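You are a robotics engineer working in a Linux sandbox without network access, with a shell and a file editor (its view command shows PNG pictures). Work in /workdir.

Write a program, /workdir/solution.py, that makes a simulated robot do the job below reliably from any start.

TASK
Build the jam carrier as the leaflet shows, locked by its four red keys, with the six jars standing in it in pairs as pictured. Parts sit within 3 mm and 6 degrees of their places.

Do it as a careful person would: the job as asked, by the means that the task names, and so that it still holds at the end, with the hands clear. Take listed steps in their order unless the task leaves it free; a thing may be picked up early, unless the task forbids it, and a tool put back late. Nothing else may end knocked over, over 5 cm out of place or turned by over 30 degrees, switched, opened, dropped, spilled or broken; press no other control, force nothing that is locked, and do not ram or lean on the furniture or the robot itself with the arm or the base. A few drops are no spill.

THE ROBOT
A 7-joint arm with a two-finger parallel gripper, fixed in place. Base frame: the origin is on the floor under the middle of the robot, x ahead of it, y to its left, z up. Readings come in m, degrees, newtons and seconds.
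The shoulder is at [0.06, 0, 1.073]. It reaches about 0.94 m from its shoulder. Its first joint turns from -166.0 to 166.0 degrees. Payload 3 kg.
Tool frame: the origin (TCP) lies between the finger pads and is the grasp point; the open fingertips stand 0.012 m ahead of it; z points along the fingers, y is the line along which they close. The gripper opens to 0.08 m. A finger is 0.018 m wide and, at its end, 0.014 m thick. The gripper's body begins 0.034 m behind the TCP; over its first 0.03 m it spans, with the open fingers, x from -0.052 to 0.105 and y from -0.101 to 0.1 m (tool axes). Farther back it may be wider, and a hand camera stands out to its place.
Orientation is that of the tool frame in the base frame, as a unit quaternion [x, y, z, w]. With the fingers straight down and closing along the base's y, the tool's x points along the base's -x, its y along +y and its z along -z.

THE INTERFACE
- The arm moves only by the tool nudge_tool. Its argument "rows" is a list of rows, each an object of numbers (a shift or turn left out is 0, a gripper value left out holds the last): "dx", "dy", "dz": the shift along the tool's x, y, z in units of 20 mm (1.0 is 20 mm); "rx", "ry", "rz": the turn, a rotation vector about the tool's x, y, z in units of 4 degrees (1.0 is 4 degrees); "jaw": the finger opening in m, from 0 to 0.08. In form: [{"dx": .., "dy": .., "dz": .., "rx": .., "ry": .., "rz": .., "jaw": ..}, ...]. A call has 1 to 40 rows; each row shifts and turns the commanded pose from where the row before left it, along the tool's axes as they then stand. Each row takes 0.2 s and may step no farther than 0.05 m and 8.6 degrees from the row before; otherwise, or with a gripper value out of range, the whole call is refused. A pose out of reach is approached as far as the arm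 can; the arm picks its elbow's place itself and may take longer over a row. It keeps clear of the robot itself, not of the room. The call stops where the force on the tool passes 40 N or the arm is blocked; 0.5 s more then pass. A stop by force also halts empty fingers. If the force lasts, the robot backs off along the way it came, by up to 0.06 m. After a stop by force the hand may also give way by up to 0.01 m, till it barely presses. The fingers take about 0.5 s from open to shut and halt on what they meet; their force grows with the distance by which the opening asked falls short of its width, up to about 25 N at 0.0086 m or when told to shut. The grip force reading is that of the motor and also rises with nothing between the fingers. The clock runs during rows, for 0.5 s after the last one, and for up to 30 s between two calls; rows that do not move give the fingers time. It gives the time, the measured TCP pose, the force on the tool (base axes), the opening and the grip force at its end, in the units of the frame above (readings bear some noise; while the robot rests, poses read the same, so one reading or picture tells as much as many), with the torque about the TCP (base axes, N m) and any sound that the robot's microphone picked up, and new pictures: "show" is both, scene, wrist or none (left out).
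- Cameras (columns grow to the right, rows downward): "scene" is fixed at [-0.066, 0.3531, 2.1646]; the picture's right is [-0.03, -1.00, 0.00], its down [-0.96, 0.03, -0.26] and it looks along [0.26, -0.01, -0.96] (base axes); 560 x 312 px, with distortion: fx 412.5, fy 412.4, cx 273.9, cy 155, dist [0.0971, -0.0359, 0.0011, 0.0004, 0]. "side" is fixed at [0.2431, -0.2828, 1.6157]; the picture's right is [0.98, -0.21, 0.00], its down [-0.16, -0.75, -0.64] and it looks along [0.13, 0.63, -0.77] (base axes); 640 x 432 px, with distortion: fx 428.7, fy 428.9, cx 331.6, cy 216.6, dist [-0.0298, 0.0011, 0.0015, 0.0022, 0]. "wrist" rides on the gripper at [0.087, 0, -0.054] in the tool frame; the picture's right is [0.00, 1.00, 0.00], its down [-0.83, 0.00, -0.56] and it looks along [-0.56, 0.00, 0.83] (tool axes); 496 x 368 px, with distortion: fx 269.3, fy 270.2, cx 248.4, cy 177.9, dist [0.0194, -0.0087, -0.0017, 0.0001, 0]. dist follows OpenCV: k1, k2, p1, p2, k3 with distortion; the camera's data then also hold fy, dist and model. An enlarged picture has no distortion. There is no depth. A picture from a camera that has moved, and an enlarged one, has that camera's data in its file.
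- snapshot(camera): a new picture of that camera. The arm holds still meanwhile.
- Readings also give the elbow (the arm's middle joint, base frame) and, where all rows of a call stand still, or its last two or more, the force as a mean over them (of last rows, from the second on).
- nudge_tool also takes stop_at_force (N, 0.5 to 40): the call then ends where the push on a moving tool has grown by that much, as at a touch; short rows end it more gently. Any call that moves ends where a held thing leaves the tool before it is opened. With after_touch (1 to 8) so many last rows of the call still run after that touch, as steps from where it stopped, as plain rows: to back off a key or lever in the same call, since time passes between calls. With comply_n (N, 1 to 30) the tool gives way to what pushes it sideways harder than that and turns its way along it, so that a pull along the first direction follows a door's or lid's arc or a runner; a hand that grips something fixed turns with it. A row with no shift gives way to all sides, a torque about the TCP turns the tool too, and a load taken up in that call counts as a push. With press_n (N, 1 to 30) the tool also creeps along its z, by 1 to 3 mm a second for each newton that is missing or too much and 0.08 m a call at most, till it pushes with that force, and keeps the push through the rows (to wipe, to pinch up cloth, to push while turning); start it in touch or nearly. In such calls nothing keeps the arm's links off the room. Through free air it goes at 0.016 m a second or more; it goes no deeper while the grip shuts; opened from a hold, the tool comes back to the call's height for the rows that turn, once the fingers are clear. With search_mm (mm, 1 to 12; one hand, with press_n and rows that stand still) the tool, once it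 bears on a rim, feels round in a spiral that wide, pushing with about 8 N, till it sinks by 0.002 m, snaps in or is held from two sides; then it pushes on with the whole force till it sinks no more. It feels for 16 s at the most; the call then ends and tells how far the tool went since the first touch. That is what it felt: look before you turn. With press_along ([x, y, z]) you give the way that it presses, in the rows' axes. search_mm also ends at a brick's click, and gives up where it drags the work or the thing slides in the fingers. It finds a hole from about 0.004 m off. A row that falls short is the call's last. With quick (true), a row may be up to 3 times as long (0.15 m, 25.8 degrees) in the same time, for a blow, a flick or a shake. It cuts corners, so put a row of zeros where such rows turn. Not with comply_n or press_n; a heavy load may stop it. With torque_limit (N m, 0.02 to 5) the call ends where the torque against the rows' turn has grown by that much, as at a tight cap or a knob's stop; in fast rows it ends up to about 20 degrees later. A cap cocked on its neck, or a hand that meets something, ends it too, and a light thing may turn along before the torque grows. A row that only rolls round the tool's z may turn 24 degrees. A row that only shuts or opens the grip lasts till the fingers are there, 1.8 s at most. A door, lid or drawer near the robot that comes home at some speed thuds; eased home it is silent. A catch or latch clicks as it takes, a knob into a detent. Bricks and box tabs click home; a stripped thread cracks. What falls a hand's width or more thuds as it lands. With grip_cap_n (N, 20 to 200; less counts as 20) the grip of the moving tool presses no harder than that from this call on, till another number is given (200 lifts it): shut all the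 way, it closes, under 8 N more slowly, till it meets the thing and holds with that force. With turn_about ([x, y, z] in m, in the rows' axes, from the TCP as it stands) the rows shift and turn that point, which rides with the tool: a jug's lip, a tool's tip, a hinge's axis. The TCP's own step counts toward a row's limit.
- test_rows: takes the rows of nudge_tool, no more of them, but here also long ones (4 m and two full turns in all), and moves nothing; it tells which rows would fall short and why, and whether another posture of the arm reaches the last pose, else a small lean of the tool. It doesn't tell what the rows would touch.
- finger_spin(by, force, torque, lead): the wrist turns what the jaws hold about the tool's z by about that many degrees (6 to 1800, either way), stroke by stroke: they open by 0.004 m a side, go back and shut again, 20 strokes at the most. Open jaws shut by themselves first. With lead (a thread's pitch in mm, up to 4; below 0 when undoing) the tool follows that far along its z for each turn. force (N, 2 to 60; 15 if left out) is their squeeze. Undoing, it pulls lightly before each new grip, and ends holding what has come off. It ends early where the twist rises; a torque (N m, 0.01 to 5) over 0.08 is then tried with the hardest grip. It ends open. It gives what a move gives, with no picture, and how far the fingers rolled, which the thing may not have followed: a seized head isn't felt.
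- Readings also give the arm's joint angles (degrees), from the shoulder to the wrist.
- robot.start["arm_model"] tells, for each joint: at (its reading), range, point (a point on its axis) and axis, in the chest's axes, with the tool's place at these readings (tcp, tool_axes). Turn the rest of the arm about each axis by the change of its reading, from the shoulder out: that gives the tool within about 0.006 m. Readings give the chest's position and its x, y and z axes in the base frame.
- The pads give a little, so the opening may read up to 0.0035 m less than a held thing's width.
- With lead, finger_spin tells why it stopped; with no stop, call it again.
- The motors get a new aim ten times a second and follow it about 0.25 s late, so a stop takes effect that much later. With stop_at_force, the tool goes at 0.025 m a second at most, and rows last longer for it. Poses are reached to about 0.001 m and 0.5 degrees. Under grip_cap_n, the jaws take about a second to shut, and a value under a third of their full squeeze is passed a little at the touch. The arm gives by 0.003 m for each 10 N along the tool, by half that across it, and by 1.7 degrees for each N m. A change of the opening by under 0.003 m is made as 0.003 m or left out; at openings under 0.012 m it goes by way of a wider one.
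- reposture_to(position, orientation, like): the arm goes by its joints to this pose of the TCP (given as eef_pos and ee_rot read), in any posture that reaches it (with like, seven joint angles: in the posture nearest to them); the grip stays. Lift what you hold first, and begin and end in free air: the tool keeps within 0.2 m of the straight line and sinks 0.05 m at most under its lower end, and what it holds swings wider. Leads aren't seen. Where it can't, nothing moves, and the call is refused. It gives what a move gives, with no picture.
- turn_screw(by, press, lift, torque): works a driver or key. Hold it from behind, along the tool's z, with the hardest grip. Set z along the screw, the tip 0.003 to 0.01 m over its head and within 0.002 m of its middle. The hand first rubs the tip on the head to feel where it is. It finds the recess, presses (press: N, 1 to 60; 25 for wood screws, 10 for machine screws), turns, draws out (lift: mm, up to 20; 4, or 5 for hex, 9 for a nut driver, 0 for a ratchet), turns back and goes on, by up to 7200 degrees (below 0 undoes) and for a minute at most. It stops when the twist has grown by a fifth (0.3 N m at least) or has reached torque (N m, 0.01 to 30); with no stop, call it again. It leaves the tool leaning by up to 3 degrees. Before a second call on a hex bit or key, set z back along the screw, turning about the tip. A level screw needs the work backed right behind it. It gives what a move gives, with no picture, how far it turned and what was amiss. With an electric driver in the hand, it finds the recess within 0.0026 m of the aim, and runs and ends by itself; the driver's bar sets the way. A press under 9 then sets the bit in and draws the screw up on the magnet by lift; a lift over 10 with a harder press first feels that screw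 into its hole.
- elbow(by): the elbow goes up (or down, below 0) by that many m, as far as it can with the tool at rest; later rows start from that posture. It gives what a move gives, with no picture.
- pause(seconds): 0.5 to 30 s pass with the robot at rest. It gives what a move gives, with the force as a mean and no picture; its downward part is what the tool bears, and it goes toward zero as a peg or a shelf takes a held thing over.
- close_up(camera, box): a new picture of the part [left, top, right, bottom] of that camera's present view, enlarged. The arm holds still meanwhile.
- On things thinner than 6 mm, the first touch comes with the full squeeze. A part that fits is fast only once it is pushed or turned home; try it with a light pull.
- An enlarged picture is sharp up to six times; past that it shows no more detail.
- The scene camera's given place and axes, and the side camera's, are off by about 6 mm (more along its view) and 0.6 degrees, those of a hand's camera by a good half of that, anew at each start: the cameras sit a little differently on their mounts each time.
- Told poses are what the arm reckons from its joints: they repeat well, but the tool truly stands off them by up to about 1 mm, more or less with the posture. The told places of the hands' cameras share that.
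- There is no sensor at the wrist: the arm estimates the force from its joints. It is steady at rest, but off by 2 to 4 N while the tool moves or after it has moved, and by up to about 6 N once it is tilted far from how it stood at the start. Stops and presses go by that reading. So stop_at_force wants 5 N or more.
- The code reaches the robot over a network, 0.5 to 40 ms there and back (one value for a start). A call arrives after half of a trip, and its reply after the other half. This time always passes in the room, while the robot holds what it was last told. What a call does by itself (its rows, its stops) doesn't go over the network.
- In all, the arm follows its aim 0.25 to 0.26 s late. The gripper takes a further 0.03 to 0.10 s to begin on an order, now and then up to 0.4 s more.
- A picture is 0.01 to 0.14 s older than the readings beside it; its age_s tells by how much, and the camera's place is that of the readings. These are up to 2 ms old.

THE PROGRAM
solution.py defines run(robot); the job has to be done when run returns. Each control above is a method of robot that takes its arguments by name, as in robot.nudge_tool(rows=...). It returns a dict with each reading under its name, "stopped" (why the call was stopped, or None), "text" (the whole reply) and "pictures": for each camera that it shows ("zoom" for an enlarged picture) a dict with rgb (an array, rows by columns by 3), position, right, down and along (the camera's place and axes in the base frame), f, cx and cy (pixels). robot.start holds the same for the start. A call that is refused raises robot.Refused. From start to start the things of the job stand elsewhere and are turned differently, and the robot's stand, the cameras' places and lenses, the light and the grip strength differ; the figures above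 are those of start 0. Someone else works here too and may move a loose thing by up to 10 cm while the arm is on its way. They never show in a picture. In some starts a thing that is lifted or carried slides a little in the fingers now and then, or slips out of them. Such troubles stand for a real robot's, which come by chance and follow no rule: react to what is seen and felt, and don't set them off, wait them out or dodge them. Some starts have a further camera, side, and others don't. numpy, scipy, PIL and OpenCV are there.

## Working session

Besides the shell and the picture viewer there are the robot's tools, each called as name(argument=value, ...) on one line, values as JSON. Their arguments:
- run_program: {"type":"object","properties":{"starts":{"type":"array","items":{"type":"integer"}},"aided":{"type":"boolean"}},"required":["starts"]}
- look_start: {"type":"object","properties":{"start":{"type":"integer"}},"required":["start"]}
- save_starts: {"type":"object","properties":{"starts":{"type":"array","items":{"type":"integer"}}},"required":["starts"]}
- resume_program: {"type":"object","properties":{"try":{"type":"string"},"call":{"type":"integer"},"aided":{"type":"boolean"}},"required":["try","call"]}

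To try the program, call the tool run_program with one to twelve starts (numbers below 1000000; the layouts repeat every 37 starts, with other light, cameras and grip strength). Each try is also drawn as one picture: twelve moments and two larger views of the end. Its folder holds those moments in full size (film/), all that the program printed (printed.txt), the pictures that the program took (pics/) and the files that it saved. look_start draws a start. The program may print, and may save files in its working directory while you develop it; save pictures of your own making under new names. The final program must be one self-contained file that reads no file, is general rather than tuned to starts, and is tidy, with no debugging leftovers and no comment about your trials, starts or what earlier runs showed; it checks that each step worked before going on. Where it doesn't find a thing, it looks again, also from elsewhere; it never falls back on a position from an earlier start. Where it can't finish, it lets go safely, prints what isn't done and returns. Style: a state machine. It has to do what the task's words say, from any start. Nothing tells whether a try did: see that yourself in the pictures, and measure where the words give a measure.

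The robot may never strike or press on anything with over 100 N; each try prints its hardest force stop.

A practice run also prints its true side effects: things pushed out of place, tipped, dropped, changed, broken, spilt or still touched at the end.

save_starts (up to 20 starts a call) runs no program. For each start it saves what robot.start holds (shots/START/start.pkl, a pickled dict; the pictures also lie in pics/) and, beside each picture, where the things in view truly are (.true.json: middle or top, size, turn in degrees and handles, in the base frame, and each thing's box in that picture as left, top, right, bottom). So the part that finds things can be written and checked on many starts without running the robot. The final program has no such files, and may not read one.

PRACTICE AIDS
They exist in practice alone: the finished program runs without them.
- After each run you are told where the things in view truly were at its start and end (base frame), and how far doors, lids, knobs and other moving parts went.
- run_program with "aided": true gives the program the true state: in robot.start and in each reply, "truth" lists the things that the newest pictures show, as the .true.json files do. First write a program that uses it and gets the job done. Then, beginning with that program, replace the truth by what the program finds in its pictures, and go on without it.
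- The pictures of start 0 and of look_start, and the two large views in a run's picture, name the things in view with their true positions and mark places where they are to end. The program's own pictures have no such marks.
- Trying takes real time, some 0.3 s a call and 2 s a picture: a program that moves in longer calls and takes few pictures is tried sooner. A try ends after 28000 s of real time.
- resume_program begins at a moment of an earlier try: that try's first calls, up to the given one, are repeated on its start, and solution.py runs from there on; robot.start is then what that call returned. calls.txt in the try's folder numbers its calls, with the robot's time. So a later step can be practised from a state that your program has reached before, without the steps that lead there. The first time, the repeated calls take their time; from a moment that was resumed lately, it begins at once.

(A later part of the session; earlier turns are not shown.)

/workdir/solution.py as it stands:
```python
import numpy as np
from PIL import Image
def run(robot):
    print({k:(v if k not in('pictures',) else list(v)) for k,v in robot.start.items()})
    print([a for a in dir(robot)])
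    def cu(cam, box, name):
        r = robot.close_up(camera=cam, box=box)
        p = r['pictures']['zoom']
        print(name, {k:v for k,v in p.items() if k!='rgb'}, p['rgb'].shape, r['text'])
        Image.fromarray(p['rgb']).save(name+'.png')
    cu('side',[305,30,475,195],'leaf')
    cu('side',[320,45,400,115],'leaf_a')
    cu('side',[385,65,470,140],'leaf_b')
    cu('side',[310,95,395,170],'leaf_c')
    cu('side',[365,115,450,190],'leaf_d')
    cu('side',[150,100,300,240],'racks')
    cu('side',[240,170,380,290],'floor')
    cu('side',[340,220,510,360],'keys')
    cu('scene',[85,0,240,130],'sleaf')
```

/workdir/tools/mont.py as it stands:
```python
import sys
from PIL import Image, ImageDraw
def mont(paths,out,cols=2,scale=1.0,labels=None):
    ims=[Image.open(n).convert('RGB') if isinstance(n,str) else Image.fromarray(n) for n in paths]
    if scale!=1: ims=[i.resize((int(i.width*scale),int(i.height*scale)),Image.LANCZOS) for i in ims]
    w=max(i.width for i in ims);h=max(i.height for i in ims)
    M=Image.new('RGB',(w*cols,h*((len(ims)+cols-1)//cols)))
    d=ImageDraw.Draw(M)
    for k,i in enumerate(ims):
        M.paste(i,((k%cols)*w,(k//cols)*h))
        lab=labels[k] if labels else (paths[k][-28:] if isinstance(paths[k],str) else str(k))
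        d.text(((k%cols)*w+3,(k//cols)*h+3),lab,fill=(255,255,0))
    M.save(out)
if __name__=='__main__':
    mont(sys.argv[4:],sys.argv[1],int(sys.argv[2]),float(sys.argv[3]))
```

View /tmp/m1.png

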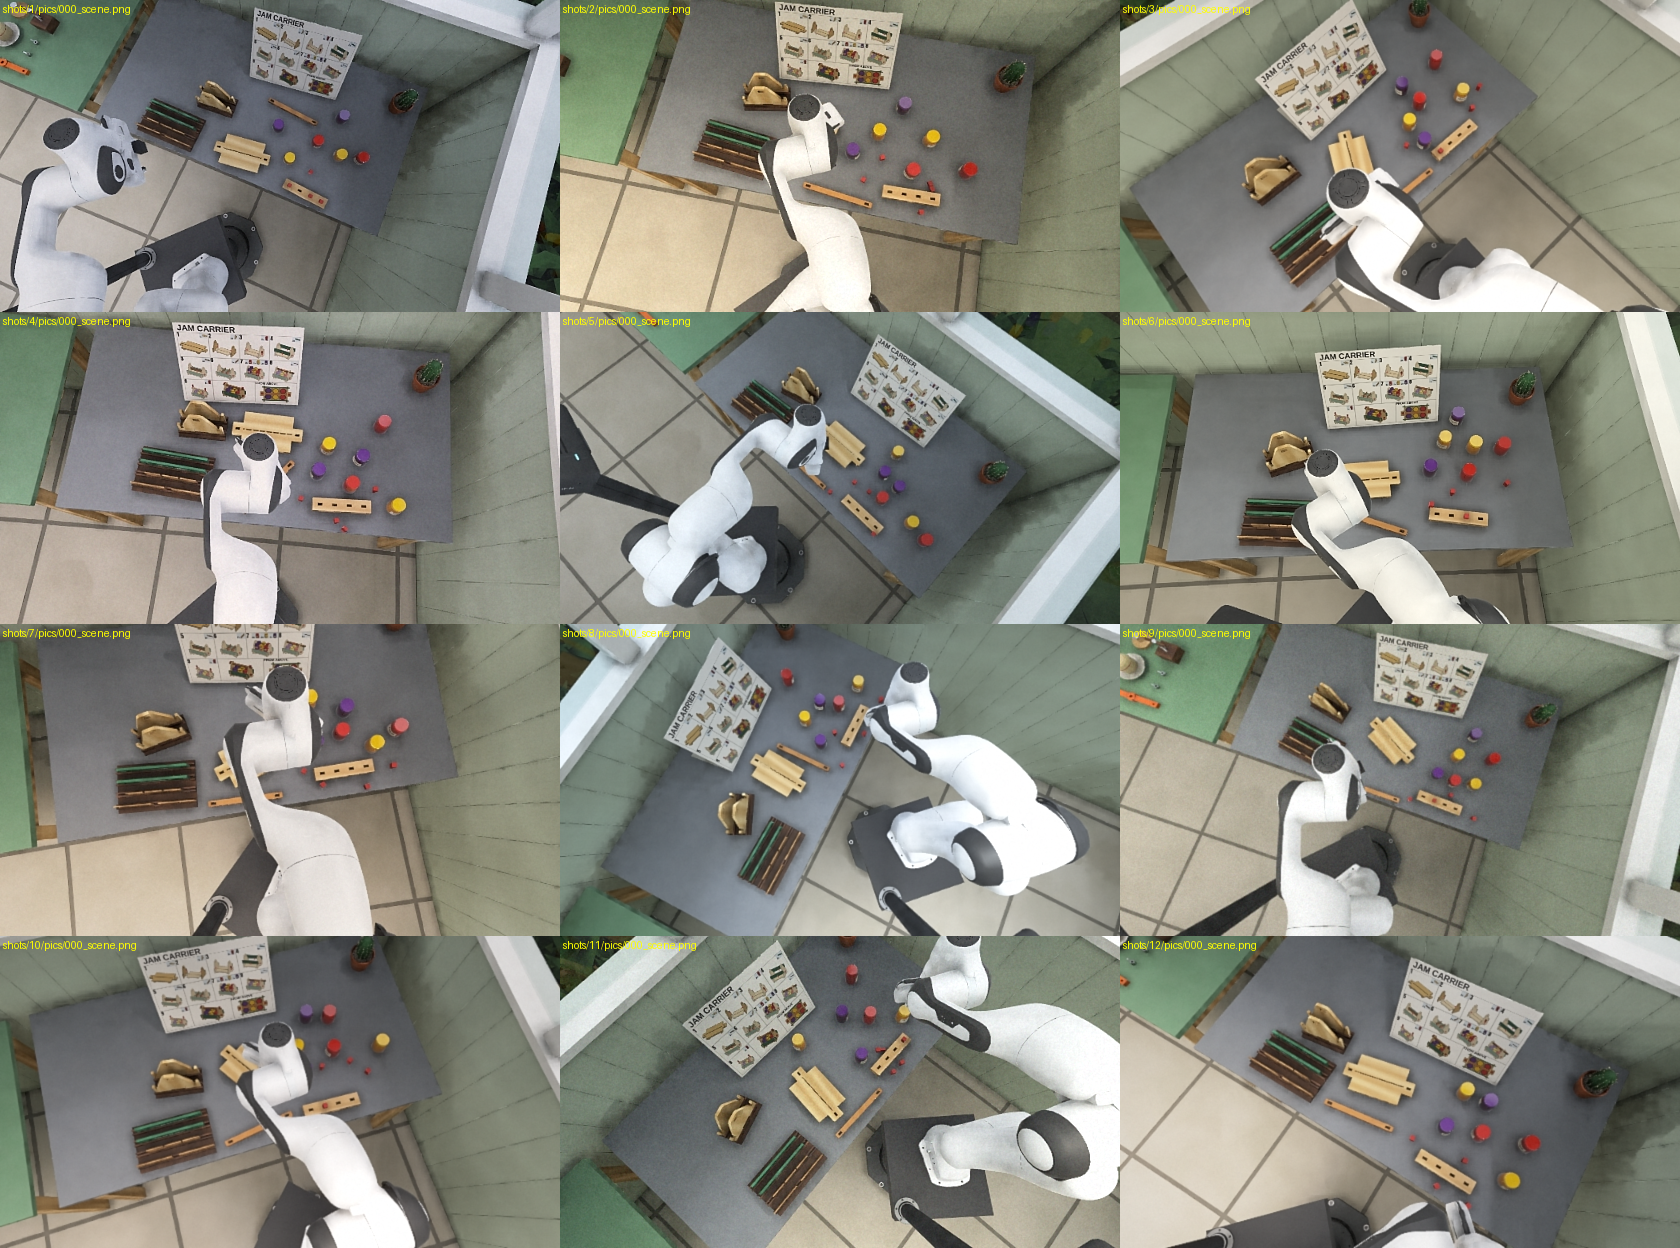

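```bash
cd /workdir; python3 - <<'EOF'
import pickle,json,glob,numpy as np
for s in range(20):
    T={}
    for c in ['scene','side','wrist']:
        for t in json.load(open(f'shots/{s}/pics/000_{c}.true.json'))['things']:
            T[(t['name'],tuple(t['centre']))]=t
    L=list(T.values())
    a=[t for t in L if t['name']=='carrier side'][0]['yaw']
    R=np.array([[np.cos(np.radians(a)),np.sin(np.radians(a))],[-np.sin(np.radians(a)),np.cos(np.radians(a))]])
    print('---',s,'rack yaw',a,len(L))
    out=[]
    for t in sorted(L,key=lambda t:t['name']):
        p=R@np.array(t['centre'][:2])
        r=np.hypot(t['centre'][0]-.06,t['centre'][1])
        out.append(f"{t['name'].replace('carrier ','').replace(' jam jar','').replace('wooden ','')}({p[0]:.2f},{p[1]:.2f},z{t['foot_top_z'][0]},y{(t['yaw']-a+180)%360-180:.0f}{',T%d'%t['tilt'] if t['tilt'] else ''},r{r:.2f})")
    if s<9: print(' '.join(out))
    else: print(' '.join(o for o in out if o[:3] in('flo','end','han','key')))
import collections
S=collections.Counter()
for s in range(20):
    for c in ['scene','side','wrist']:
        for t in json.load(open(f'shots/{s}/pics/000_{c}.true.json'))['things']:
            S[(t['name'],tuple(t['size']),tuple(t['foot_top_z']))]+=1
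for k,v in sorted(S.items()):print(k,v)
EOF
python3 tools/mont.py /tmp/m1.png 3 0.9 $(for i in 1 2 3 4 5 6 7 8 9 ; do echo shots/$i/pics/000_side.png; done)
```

```text
--- 0 rack yaw -45.0 16
end(-0.35,0.64,z0.748,y-23,r0.71) end(-0.33,0.69,z0.748,y-23,r0.74) floor(-0.08,0.58,z0.74,y0,r0.55) side(-0.37,0.49,z0.748,y0,r0.61) side(-0.37,0.53,z0.748,y0,r0.63) damson(0.24,0.80,z0.74,y58,r0.78) damson(0.18,0.54,z0.74,y-40,r0.52) handle bar(-0.06,0.43,z0.74,y177,r0.40) long divider(-0.37,0.45,z0.748,y0,r0.58) quince(0.42,0.48,z0.74,y36,r0.58) short divider(-0.44,0.41,z0.748,y0,r0.60) short divider(-0.30,0.41,z0.748,y0,r0.50) key(0.09,0.54,z0.74,y-125,r0.50) key(0.24,0.44,z0.744,y0,r0.45) key(0.17,0.39,z0.74,y-156,r0.37) key(0.30,0.39,z0.74,y149,r0.43)
--- 1 rack yaw -46.0 16
end(-0.26,0.71,z0.748,y4,r0.73) end(-0.26,0.76,z0.748,y4,r0.78) floor(-0.06,0.56,z0.74,y8,r0.52) side(-0.41,0.57,z0.748,y0,r0.69) side(-0.41,0.61,z0.748,y0,r0.72) damson(0.29,0.89,z0.74,y-165,r0.88) damson(0.05,0.74,z0.74,y-99,r0.69) handle bar(0.08,0.83,z0.74,y-5,r0.79) long divider(-0.41,0.53,z0.748,y0,r0.66) quince(0.35,0.72,z0.74,y-116,r0.75) short divider(-0.48,0.49,z0.748,y0,r0.69) short divider(-0.33,0.49,z0.748,y0,r0.59) key(0.20,0.51,z0.744,y-4,r0.49) key(0.26,0.60,z0.74,y-104,r0.60) key(0.30,0.51,z0.744,y-4,r0.53) key(0.35,0.50,z0.744,y-4,r0.55)
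--- 2 rack yaw -140.0 16
end(-0.39,0.65,z0.748,y16,r0.70) end(-0.40,0.70,z0.748,y16,r0.75) floor(-0.18,0.58,z0.74,y83,r0.56) side(-0.44,0.48,z0.748,y0,r0.59) side(-0.44,0.52,z0.748,y0,r0.62) damson(0.10,0.78,z0.74,y-97,r0.75) damson(-0.03,0.56,z0.74,y83,r0.52) handle bar(-0.04,0.40,z0.74,y-1,r0.36) long divider(-0.44,0.44,z0.748,y0,r0.56) quince(0.23,0.68,z0.74,y36,r0.70) short divider(-0.51,0.40,z0.748,y0,r0.59) short divider(-0.37,0.39,z0.748,y0,r0.48) key(0.08,0.57,z0.74,y32,r0.55) key(0.03,0.47,z0.74,y-18,r0.44) key(0.26,0.42,z0.74,y-159,r0.48) key(0.27,0.52,z0.74,y-144,T90,r0.58)
--- 3 rack yaw -91.0 16
end(-0.26,0.73,z0.748,y1,r0.72) end(-0.26,0.78,z0.748,y1,r0.77) floor(-0.01,0.62,z0.74,y-114,r0.56) side(-0.27,0.51,z0.748,y0,r0.52) side(-0.27,0.55,z0.748,y0,r0.56) damson(0.33,0.74,z0.74,y-92,r0.75) damson(0.25,0.51,z0.74,y-100,r0.51) handle bar(0.07,0.42,z0.74,y-1,r0.37) long divider(-0.27,0.47,z0.748,y0,r0.49) quince(0.49,0.57,z0.74,y-36,r0.70) short divider(-0.34,0.43,z0.748,y0,r0.50) short divider(-0.20,0.43,z0.748,y0,r0.42) key(0.27,0.44,z0.744,y1,r0.47) key(0.19,0.54,z0.74,y121,r0.52) key(0.48,0.49,z0.74,y-35,r0.65) key(0.57,0.54,z0.74,y-73,r0.75)
--- 4 rack yaw -50.0 16
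end(-0.28,0.70,z0.748,y5,r0.72) end(-0.28,0.75,z0.748,y5,r0.77) floor(-0.05,0.74,z0.74,y-177,r0.69) side(-0.34,0.55,z0.748,y0,r0.63) side(-0.34,0.59,z0.748,y0,r0.66) damson(0.30,0.69,z0.74,y-44,r0.70) damson(0.16,0.62,z0.74,y-83,r0.58) handle bar(-0.01,0.54,z0.74,y-124,r0.50) long divider(-0.34,0.51,z0.748,y0,r0.60) quince(0.43,0.55,z0.74,y15,r0.64) short divider(-0.41,0.47,z0.748,y0,r0.62) short divider(-0.27,0.47,z0.748,y0,r0.52) key(0.11,0.52,z0.74,y-9,r0.48) key(0.24,0.46,z0.74,y108,r0.46) key(0.28,0.44,z0.74,y-33,T180,r0.46) key(0.36,0.59,z0.74,y-87,r0.64)
--- 5 rack yaw -40.0 16
end(-0.27,0.72,z0.748,y8,r0.75) end(-0.28,0.77,z0.748,y8,r0.80) floor(0.03,0.65,z0.74,y176,r0.62) side(-0.35,0.59,z0.748,y0,r0.68) side(-0.35,0.63,z0.748,y0,r0.72) damson(0.34,0.65,z0.74,y-40,r0.68) damson(0.26,0.66,z0.74,y87,r0.66) handle bar(-0.03,0.47,z0.74,y-4,r0.43) long divider(-0.35,0.55,z0.748,y0,r0.65) quince(0.47,0.56,z0.74,y158,r0.67) short divider(-0.43,0.51,z0.748,y0,r0.67) short divider(-0.28,0.51,z0.748,y0,r0.58) key(0.26,0.56,z0.74,y166,r0.56) key(0.13,0.46,z0.74,y109,r0.42) key(0.18,0.55,z0.74,y93,r0.53) key(0.38,0.43,z0.743,y-5,T5,r0.51)
--- 6 rack yaw -49.0 16
end(-0.43,0.60,z0.748,y22,r0.73) end(-0.45,0.65,z0.748,y22,r0.78) floor(-0.17,0.55,z0.74,y7,r0.54) side(-0.44,0.41,z0.748,y0,r0.60) side(-0.44,0.45,z0.748,y0,r0.62) damson(0.17,0.81,z0.74,y-40,r0.77) damson(0.07,0.59,z0.74,y133,r0.55) handle bar(-0.13,0.40,z0.74,y164,r0.39) long divider(-0.44,0.37,z0.748,y0,r0.58) quince(0.23,0.69,z0.74,y165,r0.67) short divider(-0.51,0.33,z0.748,y0,r0.62) short divider(-0.37,0.33,z0.748,y0,r0.49) key(0.07,0.46,z0.743,y-4,T6,r0.42) key(0.15,0.51,z0.74,y79,r0.48) key(0.19,0.42,z0.744,y-4,r0.41) key(0.34,0.55,z0.74,y129,r0.59)
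--- 7 rack yaw -50.0 16
end(-0.39,0.56,z0.748,y17,r0.66) end(-0.40,0.61,z0.748,y17,r0.71) floor(-0.10,0.47,z0.74,y-158,r0.45) side(-0.42,0.42,z0.748,y0,r0.60) side(-0.42,0.46,z0.748,y0,r0.62) damson(0.23,0.62,z0.74,y-178,r0.61) damson(0.13,0.51,z0.74,y144,r0.47) handle bar(-0.13,0.34,z0.74,y3,r0.33) long divider(-0.42,0.38,z0.748,y0,r0.57) quince(0.32,0.49,z0.74,y113,r0.52) short divider(-0.49,0.34,z0.748,y0,r0.61) short divider(-0.35,0.34,z0.748,y0,r0.49) key(0.14,0.36,z0.74,y-55,r0.33) key(0.08,0.41,z0.74,y144,r0.37) key(0.28,0.35,z0.74,y-74,r0.39) key(0.38,0.41,z0.74,y-92,r0.50)
--- 8 rack yaw -46.0 16
end(-0.22,0.67,z0.748,y27,r0.68) end(-0.24,0.71,z0.748,y27,r0.73) floor(-0.01,0.64,z0.74,y-93,r0.60) side(-0.31,0.51,z0.748,y0,r0.59) side(-0.31,0.55,z0.748,y0,r0.62) damson(0.36,0.63,z0.74,y-81,r0.67) damson(0.20,0.54,z0.74,y62,r0.52) handle bar(0.11,0.58,z0.74,y92,r0.54) long divider(-0.31,0.47,z0.748,y0,r0.55) quince(0.51,0.52,z0.74,y-87,r0.67) short divider(-0.38,0.43,z0.748,y0,r0.58) short divider(-0.24,0.43,z0.748,y0,r0.48) key(0.15,0.41,z0.74,y58,r0.38) key(0.27,0.51,z0.74,y-137,r0.52) key(0.32,0.39,z0.74,y-104,r0.45) key(0.50,0.40,z0.74,y141,r0.58)
--- 9 rack yaw -54.0 16
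end(-0.49,0.65,z0.748,y-2,r0.80) end(-0.48,0.70,z0.748,y-2,r0.83) floor(-0.16,0.67,z0.74,y161,r0.65) handle bar(-0.12,0.42,z0.74,y9,r0.40) key(0.04,0.47,z0.74,y-54,r0.42) key(0.14,0.51,z0.744,y7,r0.48) key(0.19,0.57,z0.74,y18,r0.54) key(0.32,0.52,z0.74,y22,r0.56)
--- 10 rack yaw -46.0 16
end(-0.33,0.68,z0.748,y-8,r0.74) end(-0.32,0.73,z0.748,y-8,r0.78) floor(-0.07,0.68,z0.74,y124,r0.64) handle bar(-0.09,0.46,z0.74,y10,r0.44) key(0.19,0.62,z0.74,y-118,r0.59) key(0.15,0.48,z0.744,y-1,r0.45) key(0.29,0.61,z0.74,y-61,r0.62) key(0.34,0.56,z0.74,y119,r0.59)
--- 11 rack yaw -45.0 16
end(-0.39,0.66,z0.748,y16,r0.75) end(-0.40,0.71,z0.748,y16,r0.80) floor(-0.13,0.53,z0.74,y-97,r0.52) handle bar(-0.08,0.36,z0.74,y-2,r0.34) key(0.13,0.36,z0.74,y-31,r0.33) key(0.18,0.36,z0.74,y155,r0.34) key(0.18,0.46,z0.74,y113,T90,r0.43) key(0.26,0.41,z0.744,y-1,r0.43)
--- 12 rack yaw -45.0 16
end(-0.35,0.72,z0.748,y7,r0.78) end(-0.35,0.77,z0.748,y7,r0.83) floor(-0.10,0.69,z0.74,y-168,r0.67) handle bar(-0.09,0.55,z0.74,y8,r0.52) key(0.11,0.57,z0.74,y-172,r0.54) key(0.29,0.60,z0.74,y10,r0.61) key(0.25,0.48,z0.74,y-127,r0.49) key(0.36,0.48,z0.74,y159,r0.54)
--- 13 rack yaw -48.0 16
end(-0.27,0.72,z0.748,y7,r0.75) end(-0.28,0.77,z0.748,y7,r0.79) floor(-0.04,0.68,z0.74,y114,r0.64) handle bar(0.00,0.50,z0.74,y8,r0.45) key(0.19,0.57,z0.74,y-140,r0.55) key(0.17,0.52,z0.74,y-1,r0.49) key(0.35,0.51,z0.744,y3,r0.56) key(0.42,0.54,z0.743,y3,T3,r0.62)
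--- 14 rack yaw -51.0 16
end(-0.42,0.60,z0.748,y16,r0.72) end(-0.43,0.65,z0.748,y16,r0.77) floor(-0.13,0.57,z0.74,y-30,r0.55) handle bar(-0.07,0.38,z0.74,y4,r0.35) key(0.18,0.36,z0.74,y-123,r0.34) key(0.19,0.41,z0.744,y5,r0.39) key(0.15,0.51,z0.74,y127,r0.48) key(0.35,0.44,z0.74,y-6,r0.50)
--- 15 rack yaw -46.0 16
end(-0.30,0.75,z0.748,y1,r0.79) end(-0.30,0.80,z0.748,y1,r0.83) floor(0.01,0.67,z0.74,y154,r0.62) handle bar(-0.00,0.49,z0.74,y-168,r0.45) key(0.16,0.50,z0.74,y-59,r0.47) key(0.35,0.50,z0.74,y-86,r0.55) key(0.49,0.53,z0.74,y-70,r0.66) key(0.50,0.58,z0.74,y-18,r0.71)
--- 16 rack yaw -48.0 16
end(-0.42,0.71,z0.748,y-18,r0.81) end(-0.41,0.75,z0.748,y-18,r0.84) floor(-0.07,0.68,z0.74,y145,r0.65) handle bar(-0.06,0.47,z0.74,y-2,r0.43) key(0.18,0.54,z0.74,y110,r0.51) key(0.13,0.54,z0.74,y-150,r0.50) key(0.24,0.50,z0.744,y3,r0.49) key(0.20,0.62,z0.74,y55,r0.60)
--- 17 rack yaw -48.0 16
end(-0.40,0.74,z0.748,y14,r0.82) end(-0.41,0.78,z0.748,y14,r0.87) floor(-0.09,0.64,z0.74,y97,r0.60) handle bar(-0.07,0.43,z0.74,y5,r0.40) key(0.21,0.65,z0.74,y27,r0.63) key(0.21,0.55,z0.74,y70,r0.54) key(0.19,0.44,z0.74,y-179,r0.42) key(0.39,0.53,z0.74,y79,r0.60)
--- 18 rack yaw -93.0 16
end(-0.31,0.70,z0.748,y20,r0.71) end(-0.33,0.75,z0.748,y20,r0.76) floor(-0.10,0.66,z0.74,y97,r0.61) handle bar(-0.05,0.44,z0.74,y-2,r0.38) key(0.20,0.60,z0.74,y63,r0.58) key(0.10,0.50,z0.74,y8,r0.45) key(0.25,0.46,z0.74,y-144,r0.48) key(0.35,0.51,z0.744,y3,r0.57)
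--- 19 rack yaw -41.0 16
end(-0.25,0.74,z0.748,y33,r0.76) end(-0.28,0.78,z0.748,y33,r0.81) floor(0.07,0.68,z0.74,y-134,r0.65) handle bar(0.02,0.48,z0.74,y-174,r0.44) key(0.18,0.45,z0.74,y92,r0.43) key(0.31,0.44,z0.744,y-8,r0.48) key(0.37,0.54,z0.74,y167,r0.59) key(0.44,0.49,z0.74,y122,r0.60)
('carrier end', (0.156, 0.01, 0.159), (0.748, 0.907)) 120
('carrier floor', (0.254, 0.136, 0.024), (0.74, 0.764)) 60
('carrier side', (0.226, 0.008, 0.046), (0.748, 0.794)) 120
('damson jam jar', (0.052, 0.052, 0.074), (0.74, 0.814)) 120
('handle bar', (0.254, 0.02, 0.016), (0.74, 0.756)) 60
('long divider', (0.178, 0.004, 0.042), (0.748, 0.79)) 60
('quince jam jar', (0.052, 0.052, 0.074), (0.74, 0.814)) 60
('short divider', (0.118, 0.004, 0.036), (0.748, 0.784)) 120
('wooden key', (0.016, 0.016, 0.038), (0.74, 0.756)) 6
('wooden key', (0.016, 0.016, 0.038), (0.74, 0.778)) 183
('wooden key', (0.016, 0.016, 0.038), (0.743, 0.782)) 9
('wooden key', (0.016, 0.016, 0.038), (0.744, 0.782)) 42
```

View /tmp/m1.png

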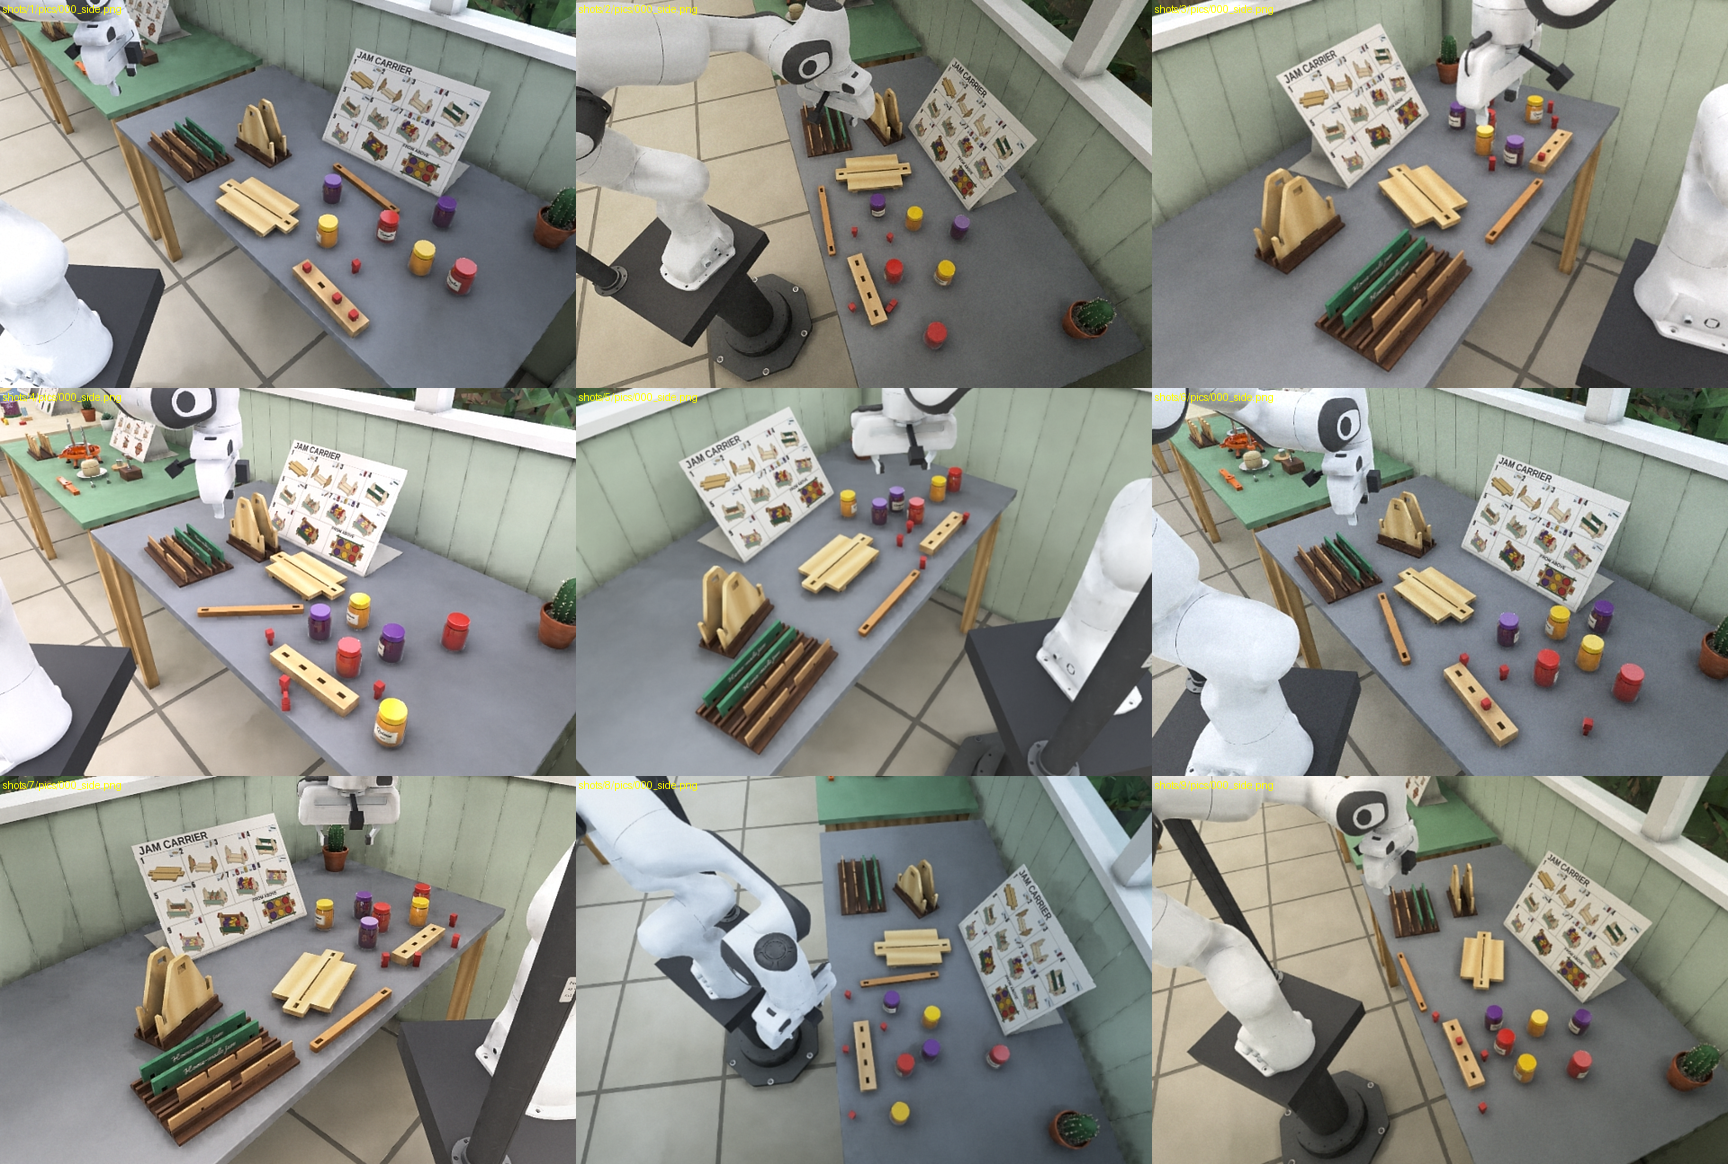

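```bash
cd /workdir; mkdir -p exp; cat > exp/lib0.py <<'EOF'
import numpy as np, pickle, time, os
from scipy.spatial.transform import Rotation as Rot
from PIL import Image
R0=np.diag([-1.,1.,-1.])
def Rz(a): return Rot.from_euler('z',a,degrees=True).as_matrix()
def Ry(a): return Rot.from_euler('y',a,degrees=True).as_matrix()
def Rx(a): return Rot.from_euler('x',a,degrees=True).as_matrix()
def down(yaw): return Rz(yaw)@R0
CAMP=np.array([0.087,0,-0.054]); _a=np.radians(34.0)
CAMR=np.array([[0,1,0],[-np.cos(_a),0,-np.sin(_a)],[-np.sin(_a),0,np.cos(_a)]]).T
class Arm:
    def __init__(s,robot):
        s.r=robot; s.upd(robot.start); s.jaw=0.08; s.log=[]
    def upd(s,r):
        s.last=r; s.p=np.array(r['eef_pos']); s.R=Rot.from_quat(r['ee_rot']).as_matrix(); s.q=np.array(r['joint angles']); return r
    def rows(s,p,R,step=0.04,turn=7.0):
        rv=Rot.from_matrix(s.R.T@R).as_rotvec()
        n=max(1,int(np.ceil(max(np.linalg.norm(p-s.p)/step,np.degrees(np.linalg.norm(rv))/turn))))
        out=[]
        for i in range(n):
            Ri=s.R@Rot.from_rotvec(rv*i/n).as_matrix()
            d=Ri.T@(p-s.p)/n/0.02; w=np.degrees(rv)/n/4
            out.append(dict(dx=d[0],dy=d[1],dz=d[2],rx=w[0],ry=w[1],rz=w[2],jaw=s.jaw))
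        return [{k:float(v) for k,v in o.items()} for o in out]
    def go(s,p,R=None,step=0.04,turn=7.0,**kw):
        p=np.array(p,float); R=s.R if R is None else R
        rows=s.rows(p,R,step,turn)
        while rows:
            r=s.upd(s.r.nudge_tool(rows=rows[:40],**kw)); rows=rows[40:]
            if r['stopped']: print('STOP',r['stopped']); break
        e=s.p-p; a=np.degrees(Rot.from_matrix(R.T@s.R).magnitude())
        print('go',np.round(p,4),'err',np.round(e*1000,1),round(a,2),'q',s.q,'F',r['wrist_force'],'t',r['clock'])
        return r
    def grip(s,jaw,**kw):
        s.jaw=jaw
        r=s.upd(s.r.nudge_tool(rows=[dict(jaw=jaw)],**kw)); print('grip',jaw,r['finger_gap'],r['finger_force'],r['wrist_force']); return r
    def view(s,target,dist,az,el):
        a,e=np.radians(az),np.radians(el)
        along=np.array([np.cos(a)*np.cos(e),np.sin(a)*np.cos(e),-np.sin(e)]); right=np.array([np.sin(a),-np.cos(a),0]); dn=np.cross(along,right)
        C=np.c_[-right,-dn,along]
        R=C@CAMR.T
        return np.array(target)-along*dist-R@CAMP,R
    def keep(s,name,pic,r=None):
        d=dict(pic); d['name']=name; d['eef']=s.p.copy(); d['R']=s.R.copy(); d['q']=s.q.copy(); d['gap']=s.last['finger_gap']
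        pickle.dump(d,open(name+'.pkl','wb')); Image.fromarray(pic['rgb']).save(name+'.png'); return d
    def snap(s,name,cam='wrist'):
        r=s.r.snapshot(camera=cam); return s.keep(name,r['pictures'][cam])
    def zoom(s,name,cam,box):
        r=s.r.close_up(camera=cam,box=[float(b) for b in box]); return s.keep(name,r['pictures']['zoom'])
    def zoom_at(s,name,cam,pt,mag):
        c=s.r.start['pictures'][cam]; h,w=c['rgb'].shape[:2]
        if cam=='wrist': P=s.p+s.R@CAMP; C=s.R@CAMR
        else: P=c['position']; C=np.c_[c['right'],c['down'],c['along']]
        v=C.T@(np.array(pt)-P); u=c['f']*v[0]/v[2]+c['cx']; vv=c['f']*v[1]/v[2]+c['cy']
        bw,bh=w/mag/2,h/mag/2
        u=np.clip(u,bw,w-bw); vv=np.clip(vv,bh,h-bh)
        return s.zoom(name,cam,[u-bw,vv-bh,u+bw,vv+bh])
EOF
cat > exp/e1.py <<'EOF'
def run(robot):
    A=Arm(robot)
    print({k:v for k,v in robot.start['pictures']['wrist'].items() if k!='rgb'})
    t=time.time()
    c=robot.start['pictures']['side']
    P=c['position']+c['along']*0.62
    P=np.array([0.40,0.15,1.18])
    A.go([0.3,0.35,1.15],down(45))
    C=np.array(c['position'])
    # hand seen along +-x, +-y and z
    v=P-C; v/=np.linalg.norm(v)
    print('view dir',v)
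    az=np.degrees(np.arctan2(v[1],v[0])); el=np.degrees(np.arcsin(-v[2]))
    for k,roll in enumerate([0,90,180,-90]):
        R=Rz(az)@Ry(el)@Rz(roll)@R0
        if roll==-90:
            A.go(P,Rz(az)@Ry(el)@Rz(60)@R0)
        r=A.go(P,R)
        A.zoom_at(f'hand{k}','side',A.p-A.R[:,2]*0.06,2.6)
    print(r['text'])
    print(time.time()-t)
    A.go([0.3,0.35,1.1],down(45))
    F=np.array([0.348,0.467,0.76])
    for k,(az,el,d) in enumerate([(45,89,0.30),(45,56,0.27),(-45,56,0.27),(135,56,0.27),(45,30,0.3)]):
        p,R=A.view(F,d,az,el); A.go(p,R); A.snap(f'floor{k}'); 
        A.zoom_at(f'floor{k}a','wrist',F+Rz(-45)@[0.1,0,0],3)
    print(time.time()-t)
EOF
cat exp/lib0.py exp/e1.py > solution.py
```

```text
(no output)
```

run_program(starts=[0], aided=true)

```text
start 0: the program ran to its end; ended at 34 s after 26 calls; force stops 0; side effects: none; picture: runs/003_start0/film.png
truly, at the start (base frame, m): carrier floor middle [0.348, 0.467, 0.752], turned -45.0 degrees; carrier end middle [0.205, 0.699, 0.827], turned -68.0 degrees; carrier side middle [0.082, 0.605, 0.771], turned -45.0 degrees; short divider middle [-0.025, 0.598, 0.766], turned -45.0 degrees; carrier end middle [0.251, 0.718, 0.827], turned -68.0 degrees; carrier side middle [0.11, 0.633, 0.771], turned -45.0 degrees; short divider middle [0.076, 0.498, 0.766], turned -45.0 degrees; long divider middle [0.054, 0.576, 0.769], turned -45.0 degrees; handle bar middle [0.263, 0.347, 0.748], turned 132.0 degrees; wooden key middle [0.444, 0.314, 0.759], turned -170.0 degrees; wooden key middle [0.481, 0.146, 0.763], turned -45.0 degrees; wooden key middle [0.397, 0.152, 0.759], turned 159.0 degrees; wooden key middle [0.488, 0.064, 0.759], turned 104.0 degrees; damson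 jam jar middle [0.735, 0.398, 0.777], turned 13.0 degrees; damson jam jar middle [0.511, 0.256, 0.777], turned -85.0 degrees; quince jam jar middle [0.638, 0.046, 0.777], turned -9.0 degrees
truly, at the end (base frame, m): carrier floor middle [0.348, 0.467, 0.752], turned -45.0 degrees; carrier end middle [0.205, 0.699, 0.827], turned -68.0 degrees; carrier side middle [0.082, 0.605, 0.771], turned -45.0 degrees; short divider middle [-0.025, 0.598, 0.766], turned -45.0 degrees; carrier end middle [0.251, 0.718, 0.827], turned -68.0 degrees; carrier side middle [0.11, 0.633, 0.771], turned -45.0 degrees; short divider middle [0.076, 0.498, 0.766], turned -45.0 degrees; long divider middle [0.054, 0.576, 0.769], turned -45.0 degrees; handle bar middle [0.263, 0.347, 0.748], turned 132.0 degrees; wooden key middle [0.444, 0.314, 0.759], turned -170.0 degrees; wooden key middle [0.481, 0.146, 0.763], turned -45.0 degrees; wooden key middle [0.397, 0.152, 0.759], turned 159.0 degrees; wooden key middle [0.488, 0.064, 0.759], turned 104.0 degrees; damson jam jar middle [0.735, 0.398, 0.777], turned 13.0 degrees; damson jam jar middle [0.511, 0.256, 0.777], turned -85.0 degrees; quince jam jar middle [0.638, 0.046, 0.777], turned -9.0 degrees
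{'position': array([-0.0242,  0.3812,  1.1053]), 'right': array([0.0051, 1.    , 0.004 ]), 'down': array([ 0.8311, -0.0064,  0.556 ]), 'along': array([ 5.560e-01,  4.000e-04, -8.311e-01]), 'f': 269.3, 'cx': 248.4, 'cy': 177.9, 'fy': 270.2, 'dist': array([ 0.0194, -0.0087, -0.0017,  0.0001,  0.    ]), 'model': 'radial', 'age_s': 0.046}
go [0.3  0.35 1.15] err [ 0.  -0.1  0.4] 0.16 q [ 67.4 -24.7 -10.1 131.9  -4.5  72.5  14.4] F [-0.4, 0.3, -0.1] t 2.1
view dir [ 0.24753425  0.68280959 -0.68738479]
go [0.4  0.15 1.18] err [ 0.3  0.5 -0.1] 0.23 q [ 61.7 -12.5 -21.8 116.  -25.7 113.8 -30.4] F [-1.0, 1.6, 0.2] t 4.2
go [0.4  0.15 1.18] err [ 0.5  0.6 -0.2] 0.32 q [  71.   -13.2  -30.1  115.7  -26.6  114.8 -119. ] F [0.0, 0.3, -0.1] t 7.5
go [0.4  0.15 1.18] err [-0.1  0.8  0.3] 0.43 q [  81.2  -14.8  -38.6  115.4  -28.1  116.2 -206.3] F [0.6, 0.4, -0.8] t 10.8
go [0.4  0.15 1.18] err [-0.6 -0.1  0.4] 0.32 q [ 67.3 -13.3 -26.7 116.  -26.2 114.3 -89.2] F [0.7, 0.5, 0.0] t 15.2
go [0.4  0.15 1.18] err [-0.5  0.1  0.4] 0.5 q [ 53.1 -12.1 -13.7 116.3 -25.1 113.1  58.6] F [-0.3, 1.7, -0.3] t 20.1
clock: 20.1
eef_pos: [0.3995, 0.1501, 1.1804]
ee_rot: [0.161, 0.915, -0.366, -0.06]
wrist_force: [-0.3, 1.7, -0.3]
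ft_torque: [-0.22, -0.11, -0.08]
finger_gap: 0.0801
finger_force: 0.1
joint angles: [53.1, -12.1, -13.7, 116.3, -25.1, 113.1, 58.6]
elbow: [0.0832, -0.0019, 1.3991]
joints allow a turn about the tool's z of: [60.0, -270.0]
chest position: [0.0001, -0.0001, 1.0731]
chest axes: [[1.0, 0.0, -0.0001], [0.0, 1.0, 0.0], [0.0001, 0.0, 1.0]]
14.092175006866455
go [0.3  0.35 1.1 ] err [-0.3  0.7  0. ] 0.4 q [ 73.6 -23.6 -16.4 137.7  -6.8  65.3  16.5] F [0.6, 0.1, 1.4] t 23.0
go [0.3751 0.4941 0.9673] err [1.  0.6 1. ] 0.35 q [ 69.8  35.  -18.9  83.2  14.1  96.5   3.2] F [0.5, 0.7, 0.8] t 24.7
go [0.3028 0.4218 0.9298] err [-0.7 -0.2 -0.6] 0.18 q [ 80.3   2.3 -20.1 139.3   1.1  38.6  14.3] F [2.3, 0.6, 0.0] t 26.5
go [0.3028 0.5122 0.9298] err [0.4 0.3 0.5] 0.45 q [ 88.7  15.3 -24.6 122.5   9.1  44.2 103.6] F [-0.7, 0.4, 0.4] t 29.9
go [0.3932 0.4218 0.9298] err [-64.2  64.    0.9] 127.46 q [135.   57.5 -84.1 120.2  63.4  69.9 118.8] F [-1.3, 0.4, 0.7] t 32.3
go [0.2363 0.3553 0.8996] err [ 83.8 117.3  28.3] 129.4 q [138.6  53.4 -83.4 124.4  58.6  63.3 107.7] F [1.0, 1.7, 1.2] t 33.7
27.892810106277466
```

```bash
cd /workdir/runs/003_start0; python3 ../../tools/mont.py /tmp/m1.png 2 1.2 hand0.png hand1.png hand2.png hand3.png;  python3 ../../tools/mont.py /tmp/m2.png 3 1.1 floor0.png floor1.png floor2.png floor0a.png floor1a.png floor2a.png
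```

```text
(no output)
```

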